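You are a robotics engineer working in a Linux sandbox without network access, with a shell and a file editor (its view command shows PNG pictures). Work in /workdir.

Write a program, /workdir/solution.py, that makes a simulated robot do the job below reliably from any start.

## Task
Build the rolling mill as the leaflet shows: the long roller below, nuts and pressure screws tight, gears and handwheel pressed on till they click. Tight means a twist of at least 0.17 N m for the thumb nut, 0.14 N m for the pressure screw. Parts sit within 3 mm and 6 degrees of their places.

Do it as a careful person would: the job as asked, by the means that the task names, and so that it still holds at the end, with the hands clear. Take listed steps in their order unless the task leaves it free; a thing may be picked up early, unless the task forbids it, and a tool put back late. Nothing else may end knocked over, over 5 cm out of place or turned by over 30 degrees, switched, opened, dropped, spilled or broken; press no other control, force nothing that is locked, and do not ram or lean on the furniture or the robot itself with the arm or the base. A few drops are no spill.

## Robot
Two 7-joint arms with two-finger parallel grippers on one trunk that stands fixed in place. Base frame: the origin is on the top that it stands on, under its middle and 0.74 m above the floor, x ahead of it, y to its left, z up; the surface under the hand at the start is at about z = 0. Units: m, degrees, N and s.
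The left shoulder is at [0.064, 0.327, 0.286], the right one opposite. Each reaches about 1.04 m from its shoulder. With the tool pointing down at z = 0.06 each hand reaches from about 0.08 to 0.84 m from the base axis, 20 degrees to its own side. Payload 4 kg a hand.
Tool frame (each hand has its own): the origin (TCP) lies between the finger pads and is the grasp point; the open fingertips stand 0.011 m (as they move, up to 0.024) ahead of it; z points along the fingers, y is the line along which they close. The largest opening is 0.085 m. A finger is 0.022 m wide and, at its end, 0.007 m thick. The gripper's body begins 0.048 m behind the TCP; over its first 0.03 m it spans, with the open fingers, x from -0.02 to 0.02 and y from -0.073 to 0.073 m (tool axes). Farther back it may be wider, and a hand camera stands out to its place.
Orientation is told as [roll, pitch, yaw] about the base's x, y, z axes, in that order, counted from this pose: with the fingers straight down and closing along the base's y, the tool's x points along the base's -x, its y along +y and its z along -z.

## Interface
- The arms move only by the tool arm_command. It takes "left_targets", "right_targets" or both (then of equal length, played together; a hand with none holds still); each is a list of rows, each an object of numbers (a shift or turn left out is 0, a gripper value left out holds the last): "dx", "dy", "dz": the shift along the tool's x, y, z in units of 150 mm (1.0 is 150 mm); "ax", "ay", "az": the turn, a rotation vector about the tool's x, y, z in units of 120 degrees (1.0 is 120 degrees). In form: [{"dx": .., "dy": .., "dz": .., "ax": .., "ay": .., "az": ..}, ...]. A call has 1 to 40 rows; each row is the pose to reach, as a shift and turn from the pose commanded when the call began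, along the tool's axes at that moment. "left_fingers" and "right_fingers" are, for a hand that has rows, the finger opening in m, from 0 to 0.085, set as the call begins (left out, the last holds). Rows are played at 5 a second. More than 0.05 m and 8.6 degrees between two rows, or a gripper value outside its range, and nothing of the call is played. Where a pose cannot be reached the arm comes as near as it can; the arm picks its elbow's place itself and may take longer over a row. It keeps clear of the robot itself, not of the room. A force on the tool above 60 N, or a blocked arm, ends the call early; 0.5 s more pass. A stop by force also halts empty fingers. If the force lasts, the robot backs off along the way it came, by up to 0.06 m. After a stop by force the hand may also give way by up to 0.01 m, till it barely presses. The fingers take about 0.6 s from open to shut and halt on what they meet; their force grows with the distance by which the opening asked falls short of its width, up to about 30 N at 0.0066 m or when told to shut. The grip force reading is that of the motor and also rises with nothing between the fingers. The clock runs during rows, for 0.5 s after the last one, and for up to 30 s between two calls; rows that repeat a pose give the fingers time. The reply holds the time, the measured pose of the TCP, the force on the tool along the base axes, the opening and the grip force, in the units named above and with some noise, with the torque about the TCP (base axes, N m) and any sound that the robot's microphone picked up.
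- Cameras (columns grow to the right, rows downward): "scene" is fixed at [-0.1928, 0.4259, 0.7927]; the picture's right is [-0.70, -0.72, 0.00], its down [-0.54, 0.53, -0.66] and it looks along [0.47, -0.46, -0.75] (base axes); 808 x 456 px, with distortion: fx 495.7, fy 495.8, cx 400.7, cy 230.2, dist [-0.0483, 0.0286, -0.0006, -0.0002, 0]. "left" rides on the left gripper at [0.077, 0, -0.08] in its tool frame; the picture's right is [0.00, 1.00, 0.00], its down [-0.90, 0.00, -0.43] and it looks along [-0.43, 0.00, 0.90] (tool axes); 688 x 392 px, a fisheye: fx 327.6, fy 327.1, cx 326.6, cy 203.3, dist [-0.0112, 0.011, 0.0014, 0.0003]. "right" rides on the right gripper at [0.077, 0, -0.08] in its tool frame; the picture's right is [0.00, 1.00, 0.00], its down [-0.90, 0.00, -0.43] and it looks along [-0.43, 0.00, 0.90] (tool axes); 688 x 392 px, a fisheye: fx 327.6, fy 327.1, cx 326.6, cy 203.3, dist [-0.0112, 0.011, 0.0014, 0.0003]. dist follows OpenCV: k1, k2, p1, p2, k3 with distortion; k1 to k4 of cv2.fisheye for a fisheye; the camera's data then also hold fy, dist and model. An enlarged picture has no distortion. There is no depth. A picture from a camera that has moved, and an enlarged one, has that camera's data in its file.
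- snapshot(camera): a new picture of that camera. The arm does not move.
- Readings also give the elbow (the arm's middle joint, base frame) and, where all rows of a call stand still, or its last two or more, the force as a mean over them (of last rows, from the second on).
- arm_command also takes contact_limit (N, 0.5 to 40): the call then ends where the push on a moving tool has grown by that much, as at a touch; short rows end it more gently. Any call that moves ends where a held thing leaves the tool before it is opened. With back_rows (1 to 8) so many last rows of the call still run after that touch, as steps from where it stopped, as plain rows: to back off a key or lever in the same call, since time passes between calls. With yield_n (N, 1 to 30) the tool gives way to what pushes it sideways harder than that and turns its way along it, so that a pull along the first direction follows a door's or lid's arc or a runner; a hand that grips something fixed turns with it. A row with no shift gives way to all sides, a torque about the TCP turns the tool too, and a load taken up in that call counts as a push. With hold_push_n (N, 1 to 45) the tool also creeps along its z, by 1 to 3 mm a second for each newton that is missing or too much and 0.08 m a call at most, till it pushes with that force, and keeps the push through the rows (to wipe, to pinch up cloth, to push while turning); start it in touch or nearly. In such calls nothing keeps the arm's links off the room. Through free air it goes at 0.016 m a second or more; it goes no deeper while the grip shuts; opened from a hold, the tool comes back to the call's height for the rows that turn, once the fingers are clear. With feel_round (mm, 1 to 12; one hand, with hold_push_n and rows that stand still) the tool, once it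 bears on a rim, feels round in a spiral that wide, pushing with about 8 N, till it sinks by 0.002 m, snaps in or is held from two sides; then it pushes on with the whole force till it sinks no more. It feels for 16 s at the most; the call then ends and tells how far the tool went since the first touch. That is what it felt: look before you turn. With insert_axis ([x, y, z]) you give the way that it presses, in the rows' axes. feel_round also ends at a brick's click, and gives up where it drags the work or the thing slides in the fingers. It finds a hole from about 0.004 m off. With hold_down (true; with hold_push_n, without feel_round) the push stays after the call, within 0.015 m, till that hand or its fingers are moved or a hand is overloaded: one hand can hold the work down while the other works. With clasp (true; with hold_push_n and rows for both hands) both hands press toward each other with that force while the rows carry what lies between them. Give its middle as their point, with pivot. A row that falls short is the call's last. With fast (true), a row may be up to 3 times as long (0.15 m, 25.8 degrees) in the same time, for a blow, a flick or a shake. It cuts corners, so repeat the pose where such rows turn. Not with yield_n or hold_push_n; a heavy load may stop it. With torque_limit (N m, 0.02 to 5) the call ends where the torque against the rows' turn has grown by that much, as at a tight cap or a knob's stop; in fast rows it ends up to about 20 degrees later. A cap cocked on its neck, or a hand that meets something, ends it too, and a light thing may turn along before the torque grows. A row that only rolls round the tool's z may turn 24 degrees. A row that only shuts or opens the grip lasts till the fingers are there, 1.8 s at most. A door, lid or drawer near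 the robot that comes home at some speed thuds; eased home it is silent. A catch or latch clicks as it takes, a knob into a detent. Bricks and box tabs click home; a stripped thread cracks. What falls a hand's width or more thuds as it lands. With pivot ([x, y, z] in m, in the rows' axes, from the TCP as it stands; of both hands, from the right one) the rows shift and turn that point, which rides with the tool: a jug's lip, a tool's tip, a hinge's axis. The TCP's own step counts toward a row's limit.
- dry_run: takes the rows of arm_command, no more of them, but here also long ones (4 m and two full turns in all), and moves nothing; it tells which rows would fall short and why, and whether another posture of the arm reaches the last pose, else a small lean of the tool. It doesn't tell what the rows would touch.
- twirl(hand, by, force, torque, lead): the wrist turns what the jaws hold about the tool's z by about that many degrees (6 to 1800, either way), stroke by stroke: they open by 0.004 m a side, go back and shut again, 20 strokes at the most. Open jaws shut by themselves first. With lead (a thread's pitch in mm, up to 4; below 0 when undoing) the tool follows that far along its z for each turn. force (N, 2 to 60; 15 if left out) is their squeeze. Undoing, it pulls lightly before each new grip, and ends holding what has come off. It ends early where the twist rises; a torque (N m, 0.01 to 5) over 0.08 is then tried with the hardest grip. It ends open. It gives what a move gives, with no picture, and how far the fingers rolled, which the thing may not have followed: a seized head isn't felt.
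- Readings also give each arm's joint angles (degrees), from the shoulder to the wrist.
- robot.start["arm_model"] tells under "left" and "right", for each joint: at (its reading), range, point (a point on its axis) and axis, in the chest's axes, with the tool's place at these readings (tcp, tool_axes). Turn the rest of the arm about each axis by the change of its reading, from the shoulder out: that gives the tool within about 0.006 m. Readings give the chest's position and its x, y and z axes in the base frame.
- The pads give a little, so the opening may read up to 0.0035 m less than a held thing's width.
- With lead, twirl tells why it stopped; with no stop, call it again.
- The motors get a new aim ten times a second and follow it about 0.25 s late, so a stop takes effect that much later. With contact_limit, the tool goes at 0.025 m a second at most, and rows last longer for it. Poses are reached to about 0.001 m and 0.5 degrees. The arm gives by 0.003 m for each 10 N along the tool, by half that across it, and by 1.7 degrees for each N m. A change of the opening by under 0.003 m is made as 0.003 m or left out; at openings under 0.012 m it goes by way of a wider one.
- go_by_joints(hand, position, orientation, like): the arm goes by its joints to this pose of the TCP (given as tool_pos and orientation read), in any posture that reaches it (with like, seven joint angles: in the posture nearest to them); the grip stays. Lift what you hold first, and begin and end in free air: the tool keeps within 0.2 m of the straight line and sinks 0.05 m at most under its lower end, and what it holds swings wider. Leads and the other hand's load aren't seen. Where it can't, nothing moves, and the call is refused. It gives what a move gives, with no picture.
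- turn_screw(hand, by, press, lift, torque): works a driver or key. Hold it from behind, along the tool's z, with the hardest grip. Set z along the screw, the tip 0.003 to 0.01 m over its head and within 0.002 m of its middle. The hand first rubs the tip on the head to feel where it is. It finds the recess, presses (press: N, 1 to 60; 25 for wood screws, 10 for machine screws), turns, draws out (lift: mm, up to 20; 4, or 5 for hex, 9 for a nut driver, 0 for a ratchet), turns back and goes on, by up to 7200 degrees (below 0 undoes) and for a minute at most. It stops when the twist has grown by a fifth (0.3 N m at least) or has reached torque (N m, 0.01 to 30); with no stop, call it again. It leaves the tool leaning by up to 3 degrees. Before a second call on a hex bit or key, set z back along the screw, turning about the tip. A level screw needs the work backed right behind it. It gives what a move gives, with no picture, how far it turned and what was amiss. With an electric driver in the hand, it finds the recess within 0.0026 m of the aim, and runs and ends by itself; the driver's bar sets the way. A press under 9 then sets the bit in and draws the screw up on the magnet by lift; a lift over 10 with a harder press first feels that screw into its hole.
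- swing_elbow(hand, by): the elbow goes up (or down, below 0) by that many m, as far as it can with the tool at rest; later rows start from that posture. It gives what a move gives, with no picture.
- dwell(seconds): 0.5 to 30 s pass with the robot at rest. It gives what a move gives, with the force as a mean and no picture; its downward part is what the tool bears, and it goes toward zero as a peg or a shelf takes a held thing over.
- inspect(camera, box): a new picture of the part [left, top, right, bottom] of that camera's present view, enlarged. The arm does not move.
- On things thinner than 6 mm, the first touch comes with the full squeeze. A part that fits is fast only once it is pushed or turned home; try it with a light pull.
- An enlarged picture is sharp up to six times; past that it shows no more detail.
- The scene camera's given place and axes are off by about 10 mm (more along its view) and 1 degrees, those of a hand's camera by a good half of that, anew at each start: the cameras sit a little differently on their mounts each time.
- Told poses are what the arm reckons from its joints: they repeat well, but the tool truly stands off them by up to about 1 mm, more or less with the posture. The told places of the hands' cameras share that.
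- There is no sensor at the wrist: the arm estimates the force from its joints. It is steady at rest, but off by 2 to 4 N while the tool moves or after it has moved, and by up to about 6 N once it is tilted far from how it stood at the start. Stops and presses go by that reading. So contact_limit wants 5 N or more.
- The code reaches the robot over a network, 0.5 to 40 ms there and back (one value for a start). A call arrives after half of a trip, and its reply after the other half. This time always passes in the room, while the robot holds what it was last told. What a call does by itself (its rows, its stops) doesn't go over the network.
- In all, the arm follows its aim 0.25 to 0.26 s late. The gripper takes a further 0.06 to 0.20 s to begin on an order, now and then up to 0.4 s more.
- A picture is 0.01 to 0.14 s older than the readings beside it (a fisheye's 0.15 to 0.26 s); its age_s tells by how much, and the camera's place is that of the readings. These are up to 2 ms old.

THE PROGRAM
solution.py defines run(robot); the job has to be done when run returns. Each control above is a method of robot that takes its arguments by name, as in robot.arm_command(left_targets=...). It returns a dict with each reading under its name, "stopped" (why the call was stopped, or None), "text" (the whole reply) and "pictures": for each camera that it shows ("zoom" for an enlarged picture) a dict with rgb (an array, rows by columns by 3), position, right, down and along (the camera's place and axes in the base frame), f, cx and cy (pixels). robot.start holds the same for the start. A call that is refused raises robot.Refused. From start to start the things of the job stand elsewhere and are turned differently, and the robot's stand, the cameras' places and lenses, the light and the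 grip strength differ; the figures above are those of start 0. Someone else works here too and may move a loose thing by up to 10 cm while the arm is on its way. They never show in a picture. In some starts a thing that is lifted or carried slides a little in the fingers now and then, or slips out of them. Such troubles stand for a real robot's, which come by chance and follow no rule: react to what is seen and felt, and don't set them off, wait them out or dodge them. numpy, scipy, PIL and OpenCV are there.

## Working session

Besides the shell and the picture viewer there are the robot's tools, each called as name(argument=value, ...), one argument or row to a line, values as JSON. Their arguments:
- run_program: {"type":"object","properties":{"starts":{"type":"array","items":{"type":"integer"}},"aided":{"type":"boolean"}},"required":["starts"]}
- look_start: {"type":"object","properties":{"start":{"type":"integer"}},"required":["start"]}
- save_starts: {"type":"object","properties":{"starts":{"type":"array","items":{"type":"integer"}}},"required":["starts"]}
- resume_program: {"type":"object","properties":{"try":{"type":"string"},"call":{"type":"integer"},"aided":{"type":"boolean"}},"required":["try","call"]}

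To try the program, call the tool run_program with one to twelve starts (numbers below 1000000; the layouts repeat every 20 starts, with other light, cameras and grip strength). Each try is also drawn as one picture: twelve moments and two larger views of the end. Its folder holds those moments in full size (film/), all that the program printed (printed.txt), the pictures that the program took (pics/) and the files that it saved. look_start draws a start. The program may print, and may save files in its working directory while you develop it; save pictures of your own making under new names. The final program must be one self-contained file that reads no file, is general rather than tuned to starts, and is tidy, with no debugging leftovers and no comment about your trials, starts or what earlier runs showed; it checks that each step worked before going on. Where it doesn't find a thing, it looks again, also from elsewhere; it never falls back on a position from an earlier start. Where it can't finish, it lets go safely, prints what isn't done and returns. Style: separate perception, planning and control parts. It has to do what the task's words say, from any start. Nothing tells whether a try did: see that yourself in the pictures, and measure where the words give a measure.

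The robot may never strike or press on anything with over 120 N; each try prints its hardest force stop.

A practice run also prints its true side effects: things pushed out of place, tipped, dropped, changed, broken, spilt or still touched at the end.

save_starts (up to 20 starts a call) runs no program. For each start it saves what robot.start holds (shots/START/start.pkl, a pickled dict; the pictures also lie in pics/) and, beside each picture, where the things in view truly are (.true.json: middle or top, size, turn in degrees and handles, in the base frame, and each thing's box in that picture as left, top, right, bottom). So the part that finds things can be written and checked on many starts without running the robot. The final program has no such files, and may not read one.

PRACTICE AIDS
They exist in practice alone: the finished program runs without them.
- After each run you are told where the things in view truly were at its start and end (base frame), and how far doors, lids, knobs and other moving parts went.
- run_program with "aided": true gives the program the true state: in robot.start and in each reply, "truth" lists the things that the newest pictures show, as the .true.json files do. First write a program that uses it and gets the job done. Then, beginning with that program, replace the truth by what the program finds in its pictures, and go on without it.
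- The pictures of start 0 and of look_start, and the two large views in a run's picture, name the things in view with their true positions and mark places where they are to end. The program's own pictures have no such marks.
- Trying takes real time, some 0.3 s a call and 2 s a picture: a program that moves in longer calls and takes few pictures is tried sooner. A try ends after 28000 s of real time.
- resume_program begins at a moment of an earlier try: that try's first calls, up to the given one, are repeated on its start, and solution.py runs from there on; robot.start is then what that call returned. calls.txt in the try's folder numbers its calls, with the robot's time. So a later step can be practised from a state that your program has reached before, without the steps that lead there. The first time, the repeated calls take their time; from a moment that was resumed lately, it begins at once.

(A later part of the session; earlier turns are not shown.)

```bash
cd /workdir && ls -la . src dev && wc -l src/*.py && cat src/a_geometry.py
```

```text
.:
total 120
drwxr-xr-x  8 agent agent  4096 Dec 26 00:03 .
drwxr-xr-x 22 root  root   4096 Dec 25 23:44 ..
drwxr-xr-x  2 agent agent  4096 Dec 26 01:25 dev
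drwxr-xr-x  2 agent agent  4096 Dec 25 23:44 pics
drwxr-xr-x 37 agent agent  4096 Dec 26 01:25 runs
drwxr-xr-x 22 agent agent  4096 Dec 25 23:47 shots
-rw-r--r--  1 agent agent 87885 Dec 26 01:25 solution.py
drwxr-xr-x  2 agent agent  4096 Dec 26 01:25 src
drwxr-xr-x  3 agent agent  4096 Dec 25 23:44 start0

dev:
total 192
drwxr-xr-x 2 agent agent 4096 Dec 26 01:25 .
drwxr-xr-x 8 agent agent 4096 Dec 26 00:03 ..
-rw-r--r-- 1 agent agent  495 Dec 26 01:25 build.py
-rw-r--r-- 1 agent agent  742 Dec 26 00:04 cal1.py
-rw-r--r-- 1 agent agent  928 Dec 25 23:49 e1.py
-rw-r--r-- 1 agent agent 1118 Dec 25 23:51 e2.py
-rw-r--r-- 1 agent agent 1629 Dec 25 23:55 e3.py
-rw-r--r-- 1 agent agent  775 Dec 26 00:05 e4.py
-rw-r--r-- 1 agent agent 8416 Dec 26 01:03 g1.pkl
-rw-r--r-- 1 agent agent 8416 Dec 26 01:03 g2.pkl
-rw-r--r-- 1 agent agent 2508 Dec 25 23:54 kin0.py
-rw-r--r-- 1 agent agent 3922 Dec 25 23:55 lib0.py
-rw-r--r-- 1 agent agent  693 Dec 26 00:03 m1.pkl
-rw-r--r-- 1 agent agent  939 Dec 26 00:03 m1.py
-rw-r--r-- 1 agent agent  939 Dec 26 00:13 m10.py
-rw-r--r-- 1 agent agent  693 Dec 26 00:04 m2.pkl
-rw-r--r-- 1 agent agent 1533 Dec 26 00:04 m2.py
-rw-r--r-- 1 agent agent  901 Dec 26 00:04 m3.pkl
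-rw-r--r-- 1 agent agent  431 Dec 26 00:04 m3.py
-rw-r--r-- 1 agent agent 1398 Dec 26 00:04 m4.py
-rw-r--r-- 1 agent agent 1405 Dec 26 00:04 m5.py
-rw-r--r-- 1 agent agent 1469 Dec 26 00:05 m6.py
-rw-r--r-- 1 agent agent 1184 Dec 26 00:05 m7.py
-rw-r--r-- 1 agent agent  948 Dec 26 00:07 m8.py
-rw-r--r-- 1 agent agent 1876 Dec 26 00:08 m9.py
-rw-r--r-- 1 agent agent 4368 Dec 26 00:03 meas.py
-rw-r--r-- 1 agent agent 1193 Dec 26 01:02 mkgt.py
-rw-r--r-- 1 agent agent  596 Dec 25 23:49 mont.py
-rw-r--r-- 1 agent agent 1447 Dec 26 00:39 off.py
-rw-r--r-- 1 agent agent 5589 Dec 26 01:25 spy.py
-rw-r--r-- 1 agent agent  408 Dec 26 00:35 t1.py
-rw-r--r-- 1 agent agent  207 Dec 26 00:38 t2.py
-rw-r--r-- 1 agent agent 1820 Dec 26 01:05 t3.py
-rw-r--r-- 1 agent agent 1637 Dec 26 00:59 t4.py
-rw-r--r-- 1 agent agent  765 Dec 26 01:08 t5.py
-rw-r--r-- 1 agent agent  905 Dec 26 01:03 t6.py
-rw-r--r-- 1 agent agent 1449 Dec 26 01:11 t7.py
-rw-r--r-- 1 agent agent 1141 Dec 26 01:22 t8.py
-rw-r--r-- 1 agent agent  762 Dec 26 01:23 t9.py
-rw-r--r-- 1 agent agent 2905 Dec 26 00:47 x1.py
-rw-r--r-- 1 agent agent 1245 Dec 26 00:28 x2.py
-rw-r--r-- 1 agent agent  150 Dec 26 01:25 x3.py

src:
total 108
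drwxr-xr-x 2 agent agent  4096 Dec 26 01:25 .
drwxr-xr-x 8 agent agent  4096 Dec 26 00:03 ..
-rw-r--r-- 1 agent agent 11115 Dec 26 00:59 a_geometry.py
-rw-r--r-- 1 agent agent 17687 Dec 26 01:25 b_models.py
-rw-r--r-- 1 agent agent 13245 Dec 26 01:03 c_perception.py
-rw-r--r-- 1 agent agent 13305 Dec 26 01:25 d_recognition.py
-rw-r--r-- 1 agent agent  4400 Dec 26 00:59 e_planning.py
-rw-r--r-- 1 agent agent  8970 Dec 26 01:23 f_grasping.py
-rw-r--r-- 1 agent agent  5723 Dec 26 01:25 g_control.py
-rw-r--r-- 1 agent agent  7688 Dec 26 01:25 h_job.py
  262 src/a_geometry.py
  368 src/b_models.py
  247 src/c_perception.py
  262 src/d_recognition.py
   83 src/e_planning.py
  191 src/f_grasping.py
  128 src/g_control.py
  158 src/h_job.py
 1699 total
"""Builds the rolling mill of the leaflet with a two-armed robot.

Lengths are in millimetres and angles in degrees; only the Hand class speaks the robot's
units. A pose is a 4 x 4 matrix. The file has five parts: geometry, models, perception,
planning and control.
"""
import itertools
from collections import Counter
from dataclasses import dataclass, field
from functools import cached_property, lru_cache

import cv2
import numpy as np
from scipy.optimize import least_squares
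from scipy.spatial.transform import Rotation

# ======================================================================================
# Geometry
# ======================================================================================

X, Y, Z = np.eye(3)


def unit(vector):
    return vector / np.maximum(np.linalg.norm(vector, axis=-1, keepdims=True), 1e-9)


def pose_of(rotation=np.eye(3), place=(0, 0, 0)):
    pose = np.eye(4)
    pose[:3, :3], pose[:3, 3] = rotation, place
    return pose


def shift(x=0.0, y=0.0, z=0.0):
    return pose_of(place=(x, y, z))


def turn(axis, degrees):
    return pose_of(cv2.Rodrigues(unit(axis) * np.radians(degrees))[0])


def twist(step):
    """The pose for a shift and a rotation vector, six numbers in all."""
    return pose_of(cv2.Rodrigues(np.radians(step[3:6]))[0], step[:3])


def rotation_vector(rotation):
    return Rotation.from_matrix(rotation).as_rotvec(degrees=True)


def inverse(pose):
    return pose_of(pose[:3, :3].T, -pose[:3, :3].T @ pose[:3, 3])


def apply(pose, points):
    return points @ pose[:3, :3].T + pose[:3, 3]


def moved(pose, by):
    """The pose, shifted along the base axes."""
    return shift(*by) @ pose


def gap_between(a, b):
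    """How far apart two poses are: (millimetres, degrees)."""
    cosine = (np.trace(a[:3, :3].T @ b[:3, :3]) - 1) / 2
    return np.linalg.norm(a[:3, 3] - b[:3, 3]), np.degrees(np.arccos(np.clip(cosine, -1, 1)))


def angle_between(a, b):
    return np.degrees(np.arccos(np.clip(unit(a) @ unit(b), -1, 1)))


def turn_onto(a, b):
    """The least turn that brings direction a onto direction b."""
    axis = np.cross(a, b)
    if np.linalg.norm(axis) < 1e-6:
        axis = np.cross(a, np.eye(3)[np.argmin(np.abs(a))])
    return turn(axis, angle_between(a, b))


def slanted(heading, slant):
    """The direction that is turned from straight down towards the heading by so much."""
    return apply(turn(Z, heading) @ turn(Y, -slant), -Z)


def blend(a, b, share):
    rotation = twist(np.r_[0, 0, 0, share * rotation_vector(a[:3, :3].T @ b[:3, :3])])
    return pose_of((a @ rotation)[:3, :3], a[:3, 3] + share * (b[:3, 3] - a[:3, 3]))


def spaced(low, high, step):
    """Middles of equal pieces of a stretch, none longer than step."""
    count = max(1, int(np.ceil(abs(high - low) / step)))
    return low + (high - low) * (np.arange(count) + 0.5) / count


def line_samples(start, end, step):
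    """Points on a line, with its direction and a direction across it."""
    start, end = np.asarray(start, float), np.asarray(end, float)
    length = np.linalg.norm(end - start)
    along = (end - start) / length
    points = start + spaced(0, length, step)[:, None] * along
    across = np.eye(3)[np.argmin(np.abs(along))]
    return np.stack(np.broadcast_arrays(points, along, across), axis=1)


class Box:
    def __init__(self, xs, ys, zs):
        self.low, self.high = np.sort(np.array([xs, ys, zs], float), axis=1).T

    def distance(self, points):
        x, y, z = (np.abs(points[..., k] - (self.low[k] + self.high[k]) / 2)
                   - (self.high[k] - self.low[k]) / 2 for k in range(3))
        outside = np.sqrt(np.maximum(x, 0) ** 2 + np.maximum(y, 0) ** 2 + np.maximum(z, 0) ** 2)
        return outside + np.minimum(np.maximum(np.maximum(x, y), z), 0)

    def corners(self):
        return np.array(list(itertools.product(*zip(self.low, self.high))))

    def creases(self, step):
        pairs = itertools.combinations(self.corners(), 2)
        return np.concatenate([line_samples(a, b, step) for a, b in pairs if np.sum(a != b) == 1])

    def limbs(self, eye, step):
        return np.zeros((0, 3, 3))

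    def skin(self, step):
        ticks = [np.linspace(a, b, 1 + int(np.ceil((b - a) / step))) for a, b in zip(self.low, self.high)]
        points = np.stack(np.meshgrid(*ticks), axis=-1).reshape(-1, 3)
        return points[self.distance(points) > -1e-6]


class Rod:
    """A cylinder or cone along one of the axes, from span[0] to span[1]."""

    def __init__(self, span, radius, end_radius=None, at=(0, 0), axis=2):
        self.span, self.radii = np.array(span, float), np.array([radius, end_radius or radius], float)
        self.axis, self.others = axis, [k for k in range(3) if k != axis]
        self.origin = np.zeros(3)
        self.origin[self.others] = at
        reach = np.full(3, self.radii.max())
        self.low, self.high = self.origin - reach, self.origin + reach
        self.low[axis], self.high[axis] = self.span

    def distance(self, points):
        height = points[..., self.axis]
        a, b = (points[..., k] - self.origin[k] for k in self.others)
        share = np.clip((height - self.span[0]) / (self.span[1] - self.span[0]), 0, 1)
        side = np.sqrt(a * a + b * b) - self.radii[0] - share * (self.radii[1] - self.radii[0])
        end = np.maximum(self.span[0] - height, height - self.span[1])
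        outside = np.sqrt(np.maximum(side, 0) ** 2 + np.maximum(end, 0) ** 2)
        return outside + np.minimum(np.maximum(side, end), 0)

    def _ring(self, height, radius, angles):
        axis, (u, v) = np.eye(3)[self.axis], np.eye(3)[self.others]
        outward = np.cos(angles)[:, None] * u + np.sin(angles)[:, None] * v
        points = self.origin + height * axis + radius * outward
        return np.stack([points, np.cross(axis, outward), outward], axis=1)

    def corners(self):
        angles = spaced(0, 2 * np.pi, np.pi / 8)
        return np.concatenate([self._ring(h, r, angles)[:, 0] for h, r in zip(self.span, self.radii)])

    def creases(self, step):
        return np.concatenate([self._ring(h, r, spaced(0, 2 * np.pi, step / r))
                               for h, r in zip(self.span, self.radii)])

    def limbs(self, eye, step):
        """The two lines along which the side is seen edge-on."""
        a, b = (eye - self.origin)[self.others]
        slope = (self.radii[1] - self.radii[0]) / (self.span[1] - self.span[0])
        cosine = (self.radii[0] + slope * (eye[self.axis] - self.span[0])) / max(np.hypot(a, b), 1e-6)
        if abs(cosine) > 0.5:
            return np.zeros((0, 3, 3))
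        angles = np.arctan2(b, a) + np.array([-1, 1]) * np.arccos(cosine)
        starts, ends = (self._ring(h, r, angles)[:, 0] for h, r in zip(self.span, self.radii))
        return np.concatenate([line_samples(start, end, step) for start, end in zip(starts, ends)])

    def skin(self, step):
        shares = np.linspace(0, 1, 1 + int(np.ceil(np.ptp(self.span) / step)))
        rings = [(np.interp(s, (0, 1), self.span), np.interp(s, (0, 1), self.radii)) for s in shares]
        rings += [(h, r) for h, full in zip(self.span, self.radii) for r in np.arange(full - step, 0.1, -step)]
        return np.concatenate([self._ring(h, r, spaced(0, 2 * np.pi, min(step / r, 1)))[:, 0] for h, r in rings])


class Shape:
    """Boxes and rods joined together, less some hollows; lines are further visible edges."""

    def __init__(self, solids, hollows=(), lines=(), step=1.5):
        self.solids, self.hollows, self.lines, self.step = list(solids), list(hollows), lines, step
        self.low = np.min([solid.low for solid in self.solids], axis=0)
        self.high = np.max([solid.high for solid in self.solids], axis=0)
        self.bounds = Box(*zip(self.low, self.high))

    def distance(self, points):
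        """Signed distance from the surface, below zero inside."""
        result = self.solids[0].distance(points)
        for solid in self.solids[1:]:
            result = np.minimum(result, solid.distance(points))
        for hollow in self.hollows:
            result = np.maximum(result, -hollow.distance(points))
        return result

    @cached_property
    def corners(self):
        return np.concatenate([solid.corners() for solid in self.solids])

    @cached_property
    def radius(self):
        return np.linalg.norm(self.corners, axis=1).max()

    @lru_cache(maxsize=None)
    def skin(self, step):
        """Points on the outer surface."""
        points = np.concatenate([solid.skin(step) for solid in self.solids])
        return points[np.abs(self.distance(points)) < 1e-3]

    @cached_property
    def core(self):
        """Points that lie well inside."""
        points = np.stack(np.meshgrid(*map(spaced, self.low, self.high, (2, 2, 2))), axis=-1).reshape(-1, 3)
        return points[self.distance(points) < -2]

    @cached_property
    def creases(self):
        """Samples (point, direction, direction across) of the edges at which the surface bends."""
        samples = np.concatenate([piece.creases(self.step) for piece in self.solids + self.hollows]
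                                 + [line_samples(a, b, self.step) for a, b in self.lines])
        angles = spaced(0, 2 * np.pi, np.pi / 6)[:, None, None]
        around = np.cos(angles) * samples[:, 2] + np.sin(angles) * np.cross(samples[:, 1], samples[:, 2])
        inside = np.sum(self.distance(samples[:, 0] + 0.2 * around) < 0, axis=0)
        samples = samples[inside % 6 != 0]
        return samples[np.unique(np.round(samples[:, 0], 1), axis=0, return_index=True)[1]]

    def hides(self, points, eye, depth=0.1):
        """Which of the points can't be seen from the eye because the shape is in the way."""
        rays = unit(eye - points)
        safe = np.where(np.abs(rays) < 1e-6, 1e-6, rays)
        walls = (np.array([self.low, self.high])[:, None] - points) / safe
        travel, end = np.maximum(walls.min(axis=0).max(axis=1), 0.6), walls.max(axis=0).min(axis=1)
        end = np.minimum(end, np.linalg.norm(eye - points, axis=1))
        hidden = np.zeros(len(points), bool)
        live = np.flatnonzero(travel < end)
        ahead = np.arange(6)[:, None]
        stride = 0.7
        while len(live):
            distances = self.distance(points[live] + (travel[live] + stride * ahead)[..., None] * rays[live])
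            hidden[live] = distances.min(axis=0) < -depth
            travel[live] += 5 * stride + np.maximum(distances[-1], stride)
            live = live[~hidden[live] & (travel[live] < end[live])]
            stride = 2.0
        return hidden

    def edges_seen_from(self, eye):
        """Points and directions of the edges and outlines that show from the eye."""
        limbs = np.concatenate([solid.limbs(eye, self.step) for solid in self.solids])
        samples = np.concatenate([self.creases, limbs[np.abs(self.distance(limbs[:, 0])) < 0.05]])
        slanted = np.abs(np.sum(unit(eye - samples[:, 0]) * samples[:, 1], axis=1)) < 0.97
        samples = samples[slanted]
        samples = samples[~self.hides(samples[:, 0], eye)]
        return samples[:, 0], samples[:, 1]
```

```bash
cd /workdir && cat src/b_models.py
```

```text
@dataclass(eq=False)
class Body:
    """A shape somewhere on the bench; kind tells which part of the mill it is, if any."""
    shape: Shape
    pose: np.ndarray
    kind: "Kind" = None

    @property
    def place(self):
        return self.pose[:3, 3]

    def distance(self, points):
        return self.shape.distance(apply(inverse(self.pose), points))

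    def hides(self, points, eye):
        back = inverse(self.pose)
        return self.shape.hides(apply(back, points), apply(back, eye))

    def at(self, pose):
        return Body(self.shape, pose, self.kind)


def clearance(points, bodies, enough):
    """The least distance of the points from the bodies, or enough if that is less."""
    least = enough
    middle = (points.min(axis=0) + points.max(axis=0)) / 2
    spread = np.linalg.norm(np.ptp(points, axis=0)) / 2
    for body in bodies:
        if np.linalg.norm(body.place - middle) > spread + body.shape.radius + least:
            continue
        local = apply(inverse(body.pose), points)
        near = np.all((local > body.shape.low - max(least, 0)) & (local < body.shape.high + max(least, 0)), axis=1)
        if near.any():
            least = min(least, body.shape.distance(local[near]).min())
    return least


# ======================================================================================
# Models: the shapes of the kit and of the gripper, and what the leaflet asks for
# ======================================================================================
# The bench's axes have their origin on the table under the middle of the mill's frame;
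# x points towards the leaflet and the shafts point along -y.

BOTH = (-1, 1)
BOARD_TOP = 12.0
HOUSING_Y = 41.72
STUD_X = 23.05
SILL_TOP = 45.55
POST_TOP = 109.4
STUD_TOP = 131.8
SHORT_HALF, TALL_HALF = 6.93, 15.25
LOWER_AXIS = SILL_TOP + 2 * SHORT_HALF
UPPER_AXIS = LOWER_AXIS + 2 * TALL_HALF
BRIDGE_THICKNESS, BOSS_TOP = 10.14, 13.28
JOURNAL_END, SHORT_END, LONG_END = 54.2, 66.8, 82.8
GEAR_HALF, HUB_HALF = 5.5, 7.0
ALONG_SHAFT = turn(X, 90)
UPSIDE_DOWN = STRAIGHT_DOWN = turn(Y, 180)
WIDE_OPEN = 85.0
CAMERA_PLACE = np.array([77.0, 0, -81])
CLEAR_SIGHT = np.array([-0.225, 0, 0.974])
PARKED_ANGLES = np.array([0, 0, 0, 85, 0, 30, 0])


def centred(x, y, zs):
    return Box((-x, x), (-y, y), zs)


def frame_shape():
    solids = [centred(63.15, 64.1, (BOARD_TOP, 15)), centred(53.75, 54.36, (BOARD_TOP, 26))]
    for side in BOTH:
        ys = side * HOUSING_Y + np.array([-7.62, 7.62])
        solids.append(Box((-13.58, 13.58), ys, (26, SILL_TOP)))
        for end in BOTH:
            top = STUD_TOP - 1.5 if end * side < 0 else 116
            solids += [Box((end * 13.58, end * 32.25), ys, (26, POST_TOP)),
                       Rod((POST_TOP, top), 3, at=(end * STUD_X, side * HOUSING_Y))]
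    return Shape(solids, step=2.5)


def block_shape(half, grooved_faces):
    flanges = [Box((-16.8, 16.8), (side * 8.47, side * 11.4), (-half, half)) for side in BOTH]
    grooves = [Rod((-11.41, 11.41), 7.15, at=(0, face * (half + 0.1)), axis=1) for face in grooved_faces]
    lips = [((end * 7.15, -11.4, face * half), (end * 7.15, 11.4, face * half))
            for end in BOTH for face in grooved_faces]
    return Shape([centred(13, 11.4, (-half, half))] + flanges, grooves, lips, step=1.2)


def roller_shape(shaft_end):
    return Shape([Rod((-29.3, 29.3), 15), Rod((-53.2, -29.3), 6.93), Rod((29.3, JOURNAL_END), 6.93),
                  Rod((JOURNAL_END, shaft_end), 4.9)], step=2)


def bridge_shape():
    solids, hollows = [centred(14.76, HOUSING_Y - 9.84, (0, BRIDGE_THICKNESS))], []
    for y in (-HOUSING_Y, HOUSING_Y):
        solids += [Box((-32.7, 32.7), (y - 9.84, y + 9.84), (0, BRIDGE_THICKNESS)),
                   Rod((BRIDGE_THICKNESS, BOSS_TOP), 9, at=(0, y))]
        hollows += [Rod((-0.01, BOSS_TOP + 0.01), 5.25, at=(0, y))]
        hollows += [Rod((-0.01, BRIDGE_THICKNESS + 0.01), 3.47, at=(end * STUD_X, y)) for end in BOTH]
    return Shape(solids, hollows)


def nut_shape():
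    return Shape([Rod((0, 5), 6.7), Rod((5, 14), 12.4), Rod((14, 15), 12.4, 11.5)],
                 [Rod((-0.01, 15.01), 3.1)], step=1.2)


def screw_shape():
    return Shape([Rod((15.1, 28), 14.7), Rod((-10.8, 15.1), 7), Rod((-26, -10.8), 3.93),
                  Rod((-28, -26), 2, 3.93)], step=1.2)


def gear_shape():
    return Shape([Rod((-GEAR_HALF, GEAR_HALF), 15.3)], [Rod((-5.51, 5.51), 5.2)], step=1.2)


def wheel_shape():
    dishes = [Rod((face * 2, face * 6.01)[::face], 28) for face in BOTH]
    rim = [Rod((-6, -4.4), 35.9, 37.5), Rod((-4.4, 4.4), 37.5), Rod((4.4, 6), 37.5, 35.9)]
    return Shape(rim, dishes + [Rod((-6.01, 6.01), 6.25)], step=2)


def fingertip(opening):
    """How far ahead of the tool's origin the fingers end."""
    return np.sqrt(57.15 ** 2 - (opening / 2 - 5.5) ** 2) - 32.8


@lru_cache(maxsize=None)
def gripper_parts(opening):
    """The fingers, the knuckles and the rest of the hand, in the tool's axes."""
    half, tip = opening / 2, fingertip(opening)
    fingers, knuckles = [], [centred(12, 42, (-100, -48))]
    for side in BOTH:
        fingers += [Box((-11, 11), (side * half, side * (half + 7)), (tip - 37.5, tip)),
                    Box((-6.5, 6.5), (side * (half + 7), side * (half + 13.5)), (tip - 45, tip - 6.5))]
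        knuckles += [Box((-13.5, 13.5), (side * (half + 1), side * (half + 20)), (tip - 58, tip - 37.5)),
                     Box((-13.5, 13.5), (side * (half + 1), side * (half + 32)), (tip - 58, tip - 44)),
                     Box((-19.5, 19.5), (side * 8, side * max(65, half + 32)), (-100, tip - 58))]
    rest = [Rod((-310, -100), 40), Box((-56, -30), (-16, 16), (-121, -83)),
            Box((62, 100), (-16, 16), (-117, -82)), Box((30, 83), (-16, 16), (-133, -105)),
            Box((35, 83), (-46, 46), (-172, -133))]
    return Shape(fingers), Shape(knuckles), Shape(rest)


@lru_cache(maxsize=None)
def gripper_skins(opening):
    return [part.skin(step) for part, step in zip(gripper_parts(opening), (2.8, 5, 11))]


@dataclass(frozen=True, eq=False)
class Pinch:
    """A family of grips: the jaws close along across, on both sides of the middle."""
    across: np.ndarray
    width: float
    bites: tuple
    middle: tuple = (0, 0, 0)
    sidesteps: tuple = (0,)
    cost: float = 0.0


@dataclass(frozen=True, eq=False)
class Kind:
    """A sort of part. Its flips and, if round, all turns about z leave it looking the same."""
    name: str
    shape: Shape
    pinches: tuple
    rests: tuple
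    flips: tuple = ()
    is_round: bool = False
    warm: bool = None

    @cached_property
    def symmetries(self):
        spins = [turn(Z, angle) for angle in range(0, 360, 15 if self.is_round else 360)]
        return np.array([flip @ spin for flip in (np.eye(4), *self.flips) for spin in spins])

    def at(self, pose):
        return Body(self.shape, pose, self)

    def spun_upright(self, pose):
        """The same pose; a round part is counted so that its x points as far up as it can."""
        return pose @ turn(Z, np.degrees(np.arctan2(pose[2, 1], pose[2, 0]))) if self.is_round else pose

    def nearest_alike(self, pose, model):
        """Of the poses that look the same as the given one, that which is nearest to the model."""
        poses = [pose @ flip for flip in (np.eye(4), *self.flips)]
        if self.is_round:
            poses = [pose_of((turn_onto(model[:3, 2], p[:3, 2]) @ model)[:3, :3], p[:3, 3]) for p in poses]
        return min(poses, key=lambda p: gap_between(p, model)[1])


HALF_TURN = turn(Z, 180)
ALL_FACES = (Z, X, Y, -Z)
ROLLER_PINCHES = (Pinch(Y, 30, (12, 8)),)
GEAR_PINCHES = (Pinch(Y, 30, (6, 4, 2.5), sidesteps=(-5, -3, 0, 3, 5)),)
SHORT_BLOCK = Kind("short bearing block", block_shape(SHORT_HALF, (1,)),
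                   (Pinch(Y, 22.8, (5, 2.5, 0)), Pinch(X, 33.6, (5, 0, -3), cost=3),
                    Pinch(Z, 13.9, (8, 3), cost=3)), ALL_FACES, (HALF_TURN,))
TALL_BLOCK = Kind("tall bearing block", block_shape(TALL_HALF, BOTH),
                  (Pinch(Y, 22.8, (6, -2.5, -5)), Pinch(X, 33.6, (6, 2, -2), cost=3),
                   Pinch(Z, 30.5, (6, 2, -2), cost=3)), (Z, X, Y), (HALF_TURN, turn(X, 180), UPSIDE_DOWN))
LONG_ROLLER = Kind("long roller", roller_shape(LONG_END), ROLLER_PINCHES, (X,), is_round=True)
SHORT_ROLLER = Kind("short roller", roller_shape(SHORT_END), ROLLER_PINCHES, (X,), is_round=True)
BRIDGE = Kind("top bridge", bridge_shape(), (Pinch(X, 29.5, (5, 3.5), (0, 0, 5)),),
              (Z, -Z, X), (HALF_TURN,))
NUT = Kind("thumb nut", nut_shape(), (Pinch(Y, 25, (4, 2), (0, 0, 10)),), (Z, X, -Z), is_round=True)
SCREW = Kind("pressure screw", screw_shape(), (Pinch(Y, 30, (7, 4), (0, 0, 21.5)),),
             (unit(np.array([0.966, 0, 0.259])), -Z), is_round=True)
BRASS_GEAR = Kind("brass gear", gear_shape(), GEAR_PINCHES, (Z,), (UPSIDE_DOWN,), True, warm=True)
BLACK_GEAR = Kind("black gear", gear_shape(), GEAR_PINCHES, (Z,), (UPSIDE_DOWN,), True, warm=False)
WHEEL = Kind("handwheel", wheel_shape(), (Pinch(Y, 75, (10, 5, 2)),), (Z,), (UPSIDE_DOWN,), True)

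FRAME = Body(frame_shape(), np.eye(4))
BOARD = Body(Shape([Box((-135, 113), (-328, 329), (0, BOARD_TOP))], step=6), np.eye(4))
TABLE = Body(Shape([Box((-360, 400), (-570, 600), (-40, 0))]), np.eye(4))
CUPS = [Body(Shape([Rod((0, 17.8), 12)], [Rod((0, 17.81), 4.4)]), shift(-108.3, y, BOARD_TOP))
        for y in (27.7, -33.1)]


def kit_fixtures():
    """What is fixed to the board besides the frame: cups, pins, cradles, bars and holders."""
    cradle = Shape([Box((end * 15.5, end * 19.3), (side * 19.1, side * 24.7), (0, 15.7))
                    for end in BOTH for side in BOTH])
    pin = Shape([Rod((0, 8), 2.3)])
    bars = Shape([Box((-28, 28), (side * 32, side * 38), (0, 8)) for side in BOTH])
    gear_holder = Shape([centred(16.4, 9.9, (0, 7.5))], [centred(14.1, 6.3, (0, 7.51))])
    wheel_holder = Shape([centred(33, 11.5, (0, 13.3))], [centred(29, 7.6, (0, 13.31))])
    layout = [(cradle, 55, 220), (cradle, 75, -200.4), (pin, -108, 84.6), (pin, -108, -90), (bars, -2, -200.3),
              (gear_holder, -80, -176), (gear_holder, -80, -231), (wheel_holder, -80, -292)]
    return CUPS + [Body(shape, shift(x, y, BOARD_TOP)) for shape, x, y in layout]


def parts_in_holders():
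    """The large parts, as they would lie in the kit's holders."""
    return [LONG_ROLLER.at(shift(55, 220, 27) @ ALONG_SHAFT), SHORT_ROLLER.at(shift(75, -200.4, 27) @ ALONG_SHAFT),
            BRIDGE.at(shift(-2, -200.3, 20)), BRASS_GEAR.at(shift(-80, -176, 27) @ ALONG_SHAFT),
            BLACK_GEAR.at(shift(-80, -231, 27) @ ALONG_SHAFT), WHEEL.at(shift(-80, -292, 49.5) @ ALONG_SHAFT)]


@dataclass(frozen=True, eq=False)
class Seat:
    """A place for a part. The part comes from the side that way points to. Counted from the
    seat, it is free of all around it at clear, meets its guide at entry, and may be let go at
    any of the drops. It is fastened by a twist of the given torque, or pressed on till it clicks."""
    name: str
    kind: Kind
    pose: np.ndarray
    clear: float
    entry: float = 0.0
    drops: tuple = (0,)
    way: tuple = (0, 0, 1)
    torque: float = 0.0
    lead: float = 0.0
    clicks: bool = False

    def out(self, pose, distance):
        return moved(pose, distance * np.array(self.way))


def leaflet_steps():
    """The seats of each step, in the leaflet's order."""
    def blocks(name, kind, centre, attitude, drops):
        bottom = centre - kind.shape.high[2]
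        return [Seat(name, kind, shift(0, side * HOUSING_Y, centre) @ attitude, STUD_TOP + 10 - bottom,
                     POST_TOP - bottom, drops) for side in BOTH]

    def roller(name, kind, axis):
        return [Seat(name, kind, shift(z=axis) @ ALONG_SHAFT, STUD_TOP + 25 - axis, 15, (0.5,))]

    def on_shaft(name, kind, axis, centre, shaft_end, half):
        entry = shaft_end + half - centre
        return [Seat(name, kind, shift(0, -centre, axis) @ ALONG_SHAFT, entry + 14, entry, way=(0, -1, 0), clicks=True)]

    bridge_top = POST_TOP + BRIDGE_THICKNESS
    return [blocks("lower bearing block", SHORT_BLOCK, LOWER_AXIS - SHORT_HALF, np.eye(4), (0.5, 5, 10, 15, 20, 25)),
            roller("long roller", LONG_ROLLER, LOWER_AXIS),
            blocks("middle bearing block", TALL_BLOCK, LOWER_AXIS + TALL_HALF, np.eye(4), (0.5, 3, 6)),
            roller("short roller", SHORT_ROLLER, UPPER_AXIS),
            blocks("upper bearing block", SHORT_BLOCK, UPPER_AXIS + SHORT_HALF, UPSIDE_DOWN, (8, 9.5)),
            [Seat("top bridge", BRIDGE, shift(z=POST_TOP), STUD_TOP + 12 - POST_TOP, STUD_TOP - POST_TOP, (0.5,))],
            [Seat("thumb nut", NUT, shift(-side * STUD_X, side * HOUSING_Y, bridge_top), STUD_TOP + 14 - bridge_top,
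                  STUD_TOP - bridge_top, torque=0.17, lead=1.0) for side in BOTH],
            [Seat("pressure screw", SCREW, shift(0, side * HOUSING_Y, UPPER_AXIS + 2 * SHORT_HALF + 28), 45, 18.9,
                  torque=0.14, lead=1.25) for side in BOTH],
            on_shaft("brass gear", BRASS_GEAR, LOWER_AXIS, JOURNAL_END + GEAR_HALF, LONG_END, GEAR_HALF)
            + on_shaft("black gear", BLACK_GEAR, UPPER_AXIS, JOURNAL_END + GEAR_HALF, SHORT_END, GEAR_HALF),
            on_shaft("handwheel", WHEEL, LOWER_AXIS, JOURNAL_END + 2 * GEAR_HALF + HUB_HALF, LONG_END, HUB_HALF)]


STEPS = leaflet_steps()


def room_bodies():
    """The space that is left to the leaflet behind the board and to the wall on the right."""
    leaflet = Body(Shape([Box((0, 200), (-290, 290), (0, 370))]), shift(122, 0, 0) @ turn(Y, 26))
    wall = Body(Shape([Box((-600, 600), (-700, -580), (0, 1200))]), np.eye(4))
    return [leaflet, wall]


ROOM = room_bodies()
TRUNK = Shape([Rod((0, 70), 52), Box((-80, 75), (-32, 32), (70, 115)), Rod((115, 1000), 25)]
              + [Rod((0, 340), 52, at=(60, side * 330)) for side in BOTH])


class Arm:
    """The kinematics of one arm that holds its elbow up. Calibration finds its base on the
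    bench, its joints' offsets, and the mount: the true camera in the told camera's axes."""

    def __init__(self, start, side):
        model = start["arm_model"][side]
        points, axes = 1000 * np.array(model["point"] + [model["tcp"]]), np.array(model["axis"], float)
        for k in reversed(range(7)):
            back = shift(*points[k]) @ turn(axes[k], -model["at"][k]) @ shift(*-points[k])
            points[k + 1:], axes[k + 1:] = apply(back, points[k + 1:]), axes[k + 1:] @ back[:3, :3].T
        points += 1000 * np.array(start["chest position"])
        self.signs = np.sign(axes[:, 1] + axes[:, 2])
        self.shoulder = np.r_[points[0, :2], points[1, 2]]
        self.upper, self.fore, self.last = np.diff(points[[1, 3, 5, 7], 2])
        self.base, self.mount, self.offsets = np.eye(4), np.eye(4), np.zeros(7)

    def angles(self, tools):
        """The joints' angles for tool poses on the bench, all counted about +z or +y."""
        tools = inverse(self.base) @ np.asarray(tools)
        x, y, z = (tools[:, :3, 3] - self.last * tools[:, :3, 2] - self.shoulder).T
        cosine = (x * x + y * y + z * z - self.upper ** 2 - self.fore ** 2) / (2 * self.upper * self.fore)
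        heading, bend = np.arctan2(y, x), np.arccos(np.clip(cosine, -1, 1))
        lean = np.arctan2(np.hypot(x, y), z) - np.arctan2(self.fore * np.sin(bend), self.upper + self.fore * cosine)
        forearms = Rotation.from_euler("ZY", np.c_[heading, lean + bend]).inv().as_matrix()
        wrist = forearms @ tools[:, :3, :3] @ HALF_TURN[:3, :3]
        roll, spin = np.arctan2(wrist[:, 1, 2], wrist[:, 0, 2]), np.arctan2(wrist[:, 2, 1], -wrist[:, 2, 0])
        nod = np.arccos(np.clip(wrist[:, 2, 2], -1, 1))
        return np.degrees(np.c_[heading, lean, np.zeros_like(lean), bend, roll, nod, spin])

    def links(self, angles):
        """The tool's pose at these angles, and points on the arm's middle line."""
        upper = self.base @ shift(*self.shoulder) @ turn(Z, angles[0]) @ turn(Y, angles[1])
        elbow = upper @ shift(z=self.upper) @ turn(Z, angles[2]) @ turn(Y, angles[3])
        wrist = elbow @ shift(z=self.fore) @ turn(Z, angles[4]) @ turn(Y, angles[5]) @ turn(Z, angles[6])
        spine = np.vstack([apply(upper, self.upper / 2 * Z), np.linspace(elbow[:3, 3], wrist[:3, 3], 5)])
        return wrist @ shift(z=self.last) @ HALF_TURN, spine

    def told_axes(self, told_tool):
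        """What turns told poses into poses on the bench while the tool stands like this."""
        angles = self.angles([self.base @ told_tool])[0]
        return self.links(angles + self.offsets)[0] @ inverse(self.links(angles)[0]) @ self.base

    def strain(self, tools):
        """How awkward each pose is for the arm; infinite where it is out of reach."""
        heading, lean, _, bend, roll, nod, spin = np.abs(self.angles(tools)).T
        excess = np.array([(heading - 110) / 40, (lean - 100) / 15, (bend - 122) / 16, (35 - bend) / 20,
                           (roll - 80) / 70, (28 - nod) / 18, (nod - 100) / 12, (spin - 135) / 32])
        return np.where(excess.max(axis=0) < 1, 3 * np.sum(np.maximum(excess, 0) ** 2, axis=0), np.inf)

    def between(self, start, end):
        """The poses that the tool passes as the joints turn evenly from one pose to the other."""
        first, last = self.angles([start, end])
        count = int(max(gap_between(start, end)[0] / 12, np.abs(last - first).max() / 7)) + 2
        return [self.links(angles)[0] for angles in np.linspace(first, last, count)[1:]]

    def parked(self):
        """A pose high up and out of the other arm's way."""
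        return self.links(PARKED_ANGLES)[0]

    def surroundings(self):
        return [Body(TRUNK, self.base), TABLE] + ROOM
```

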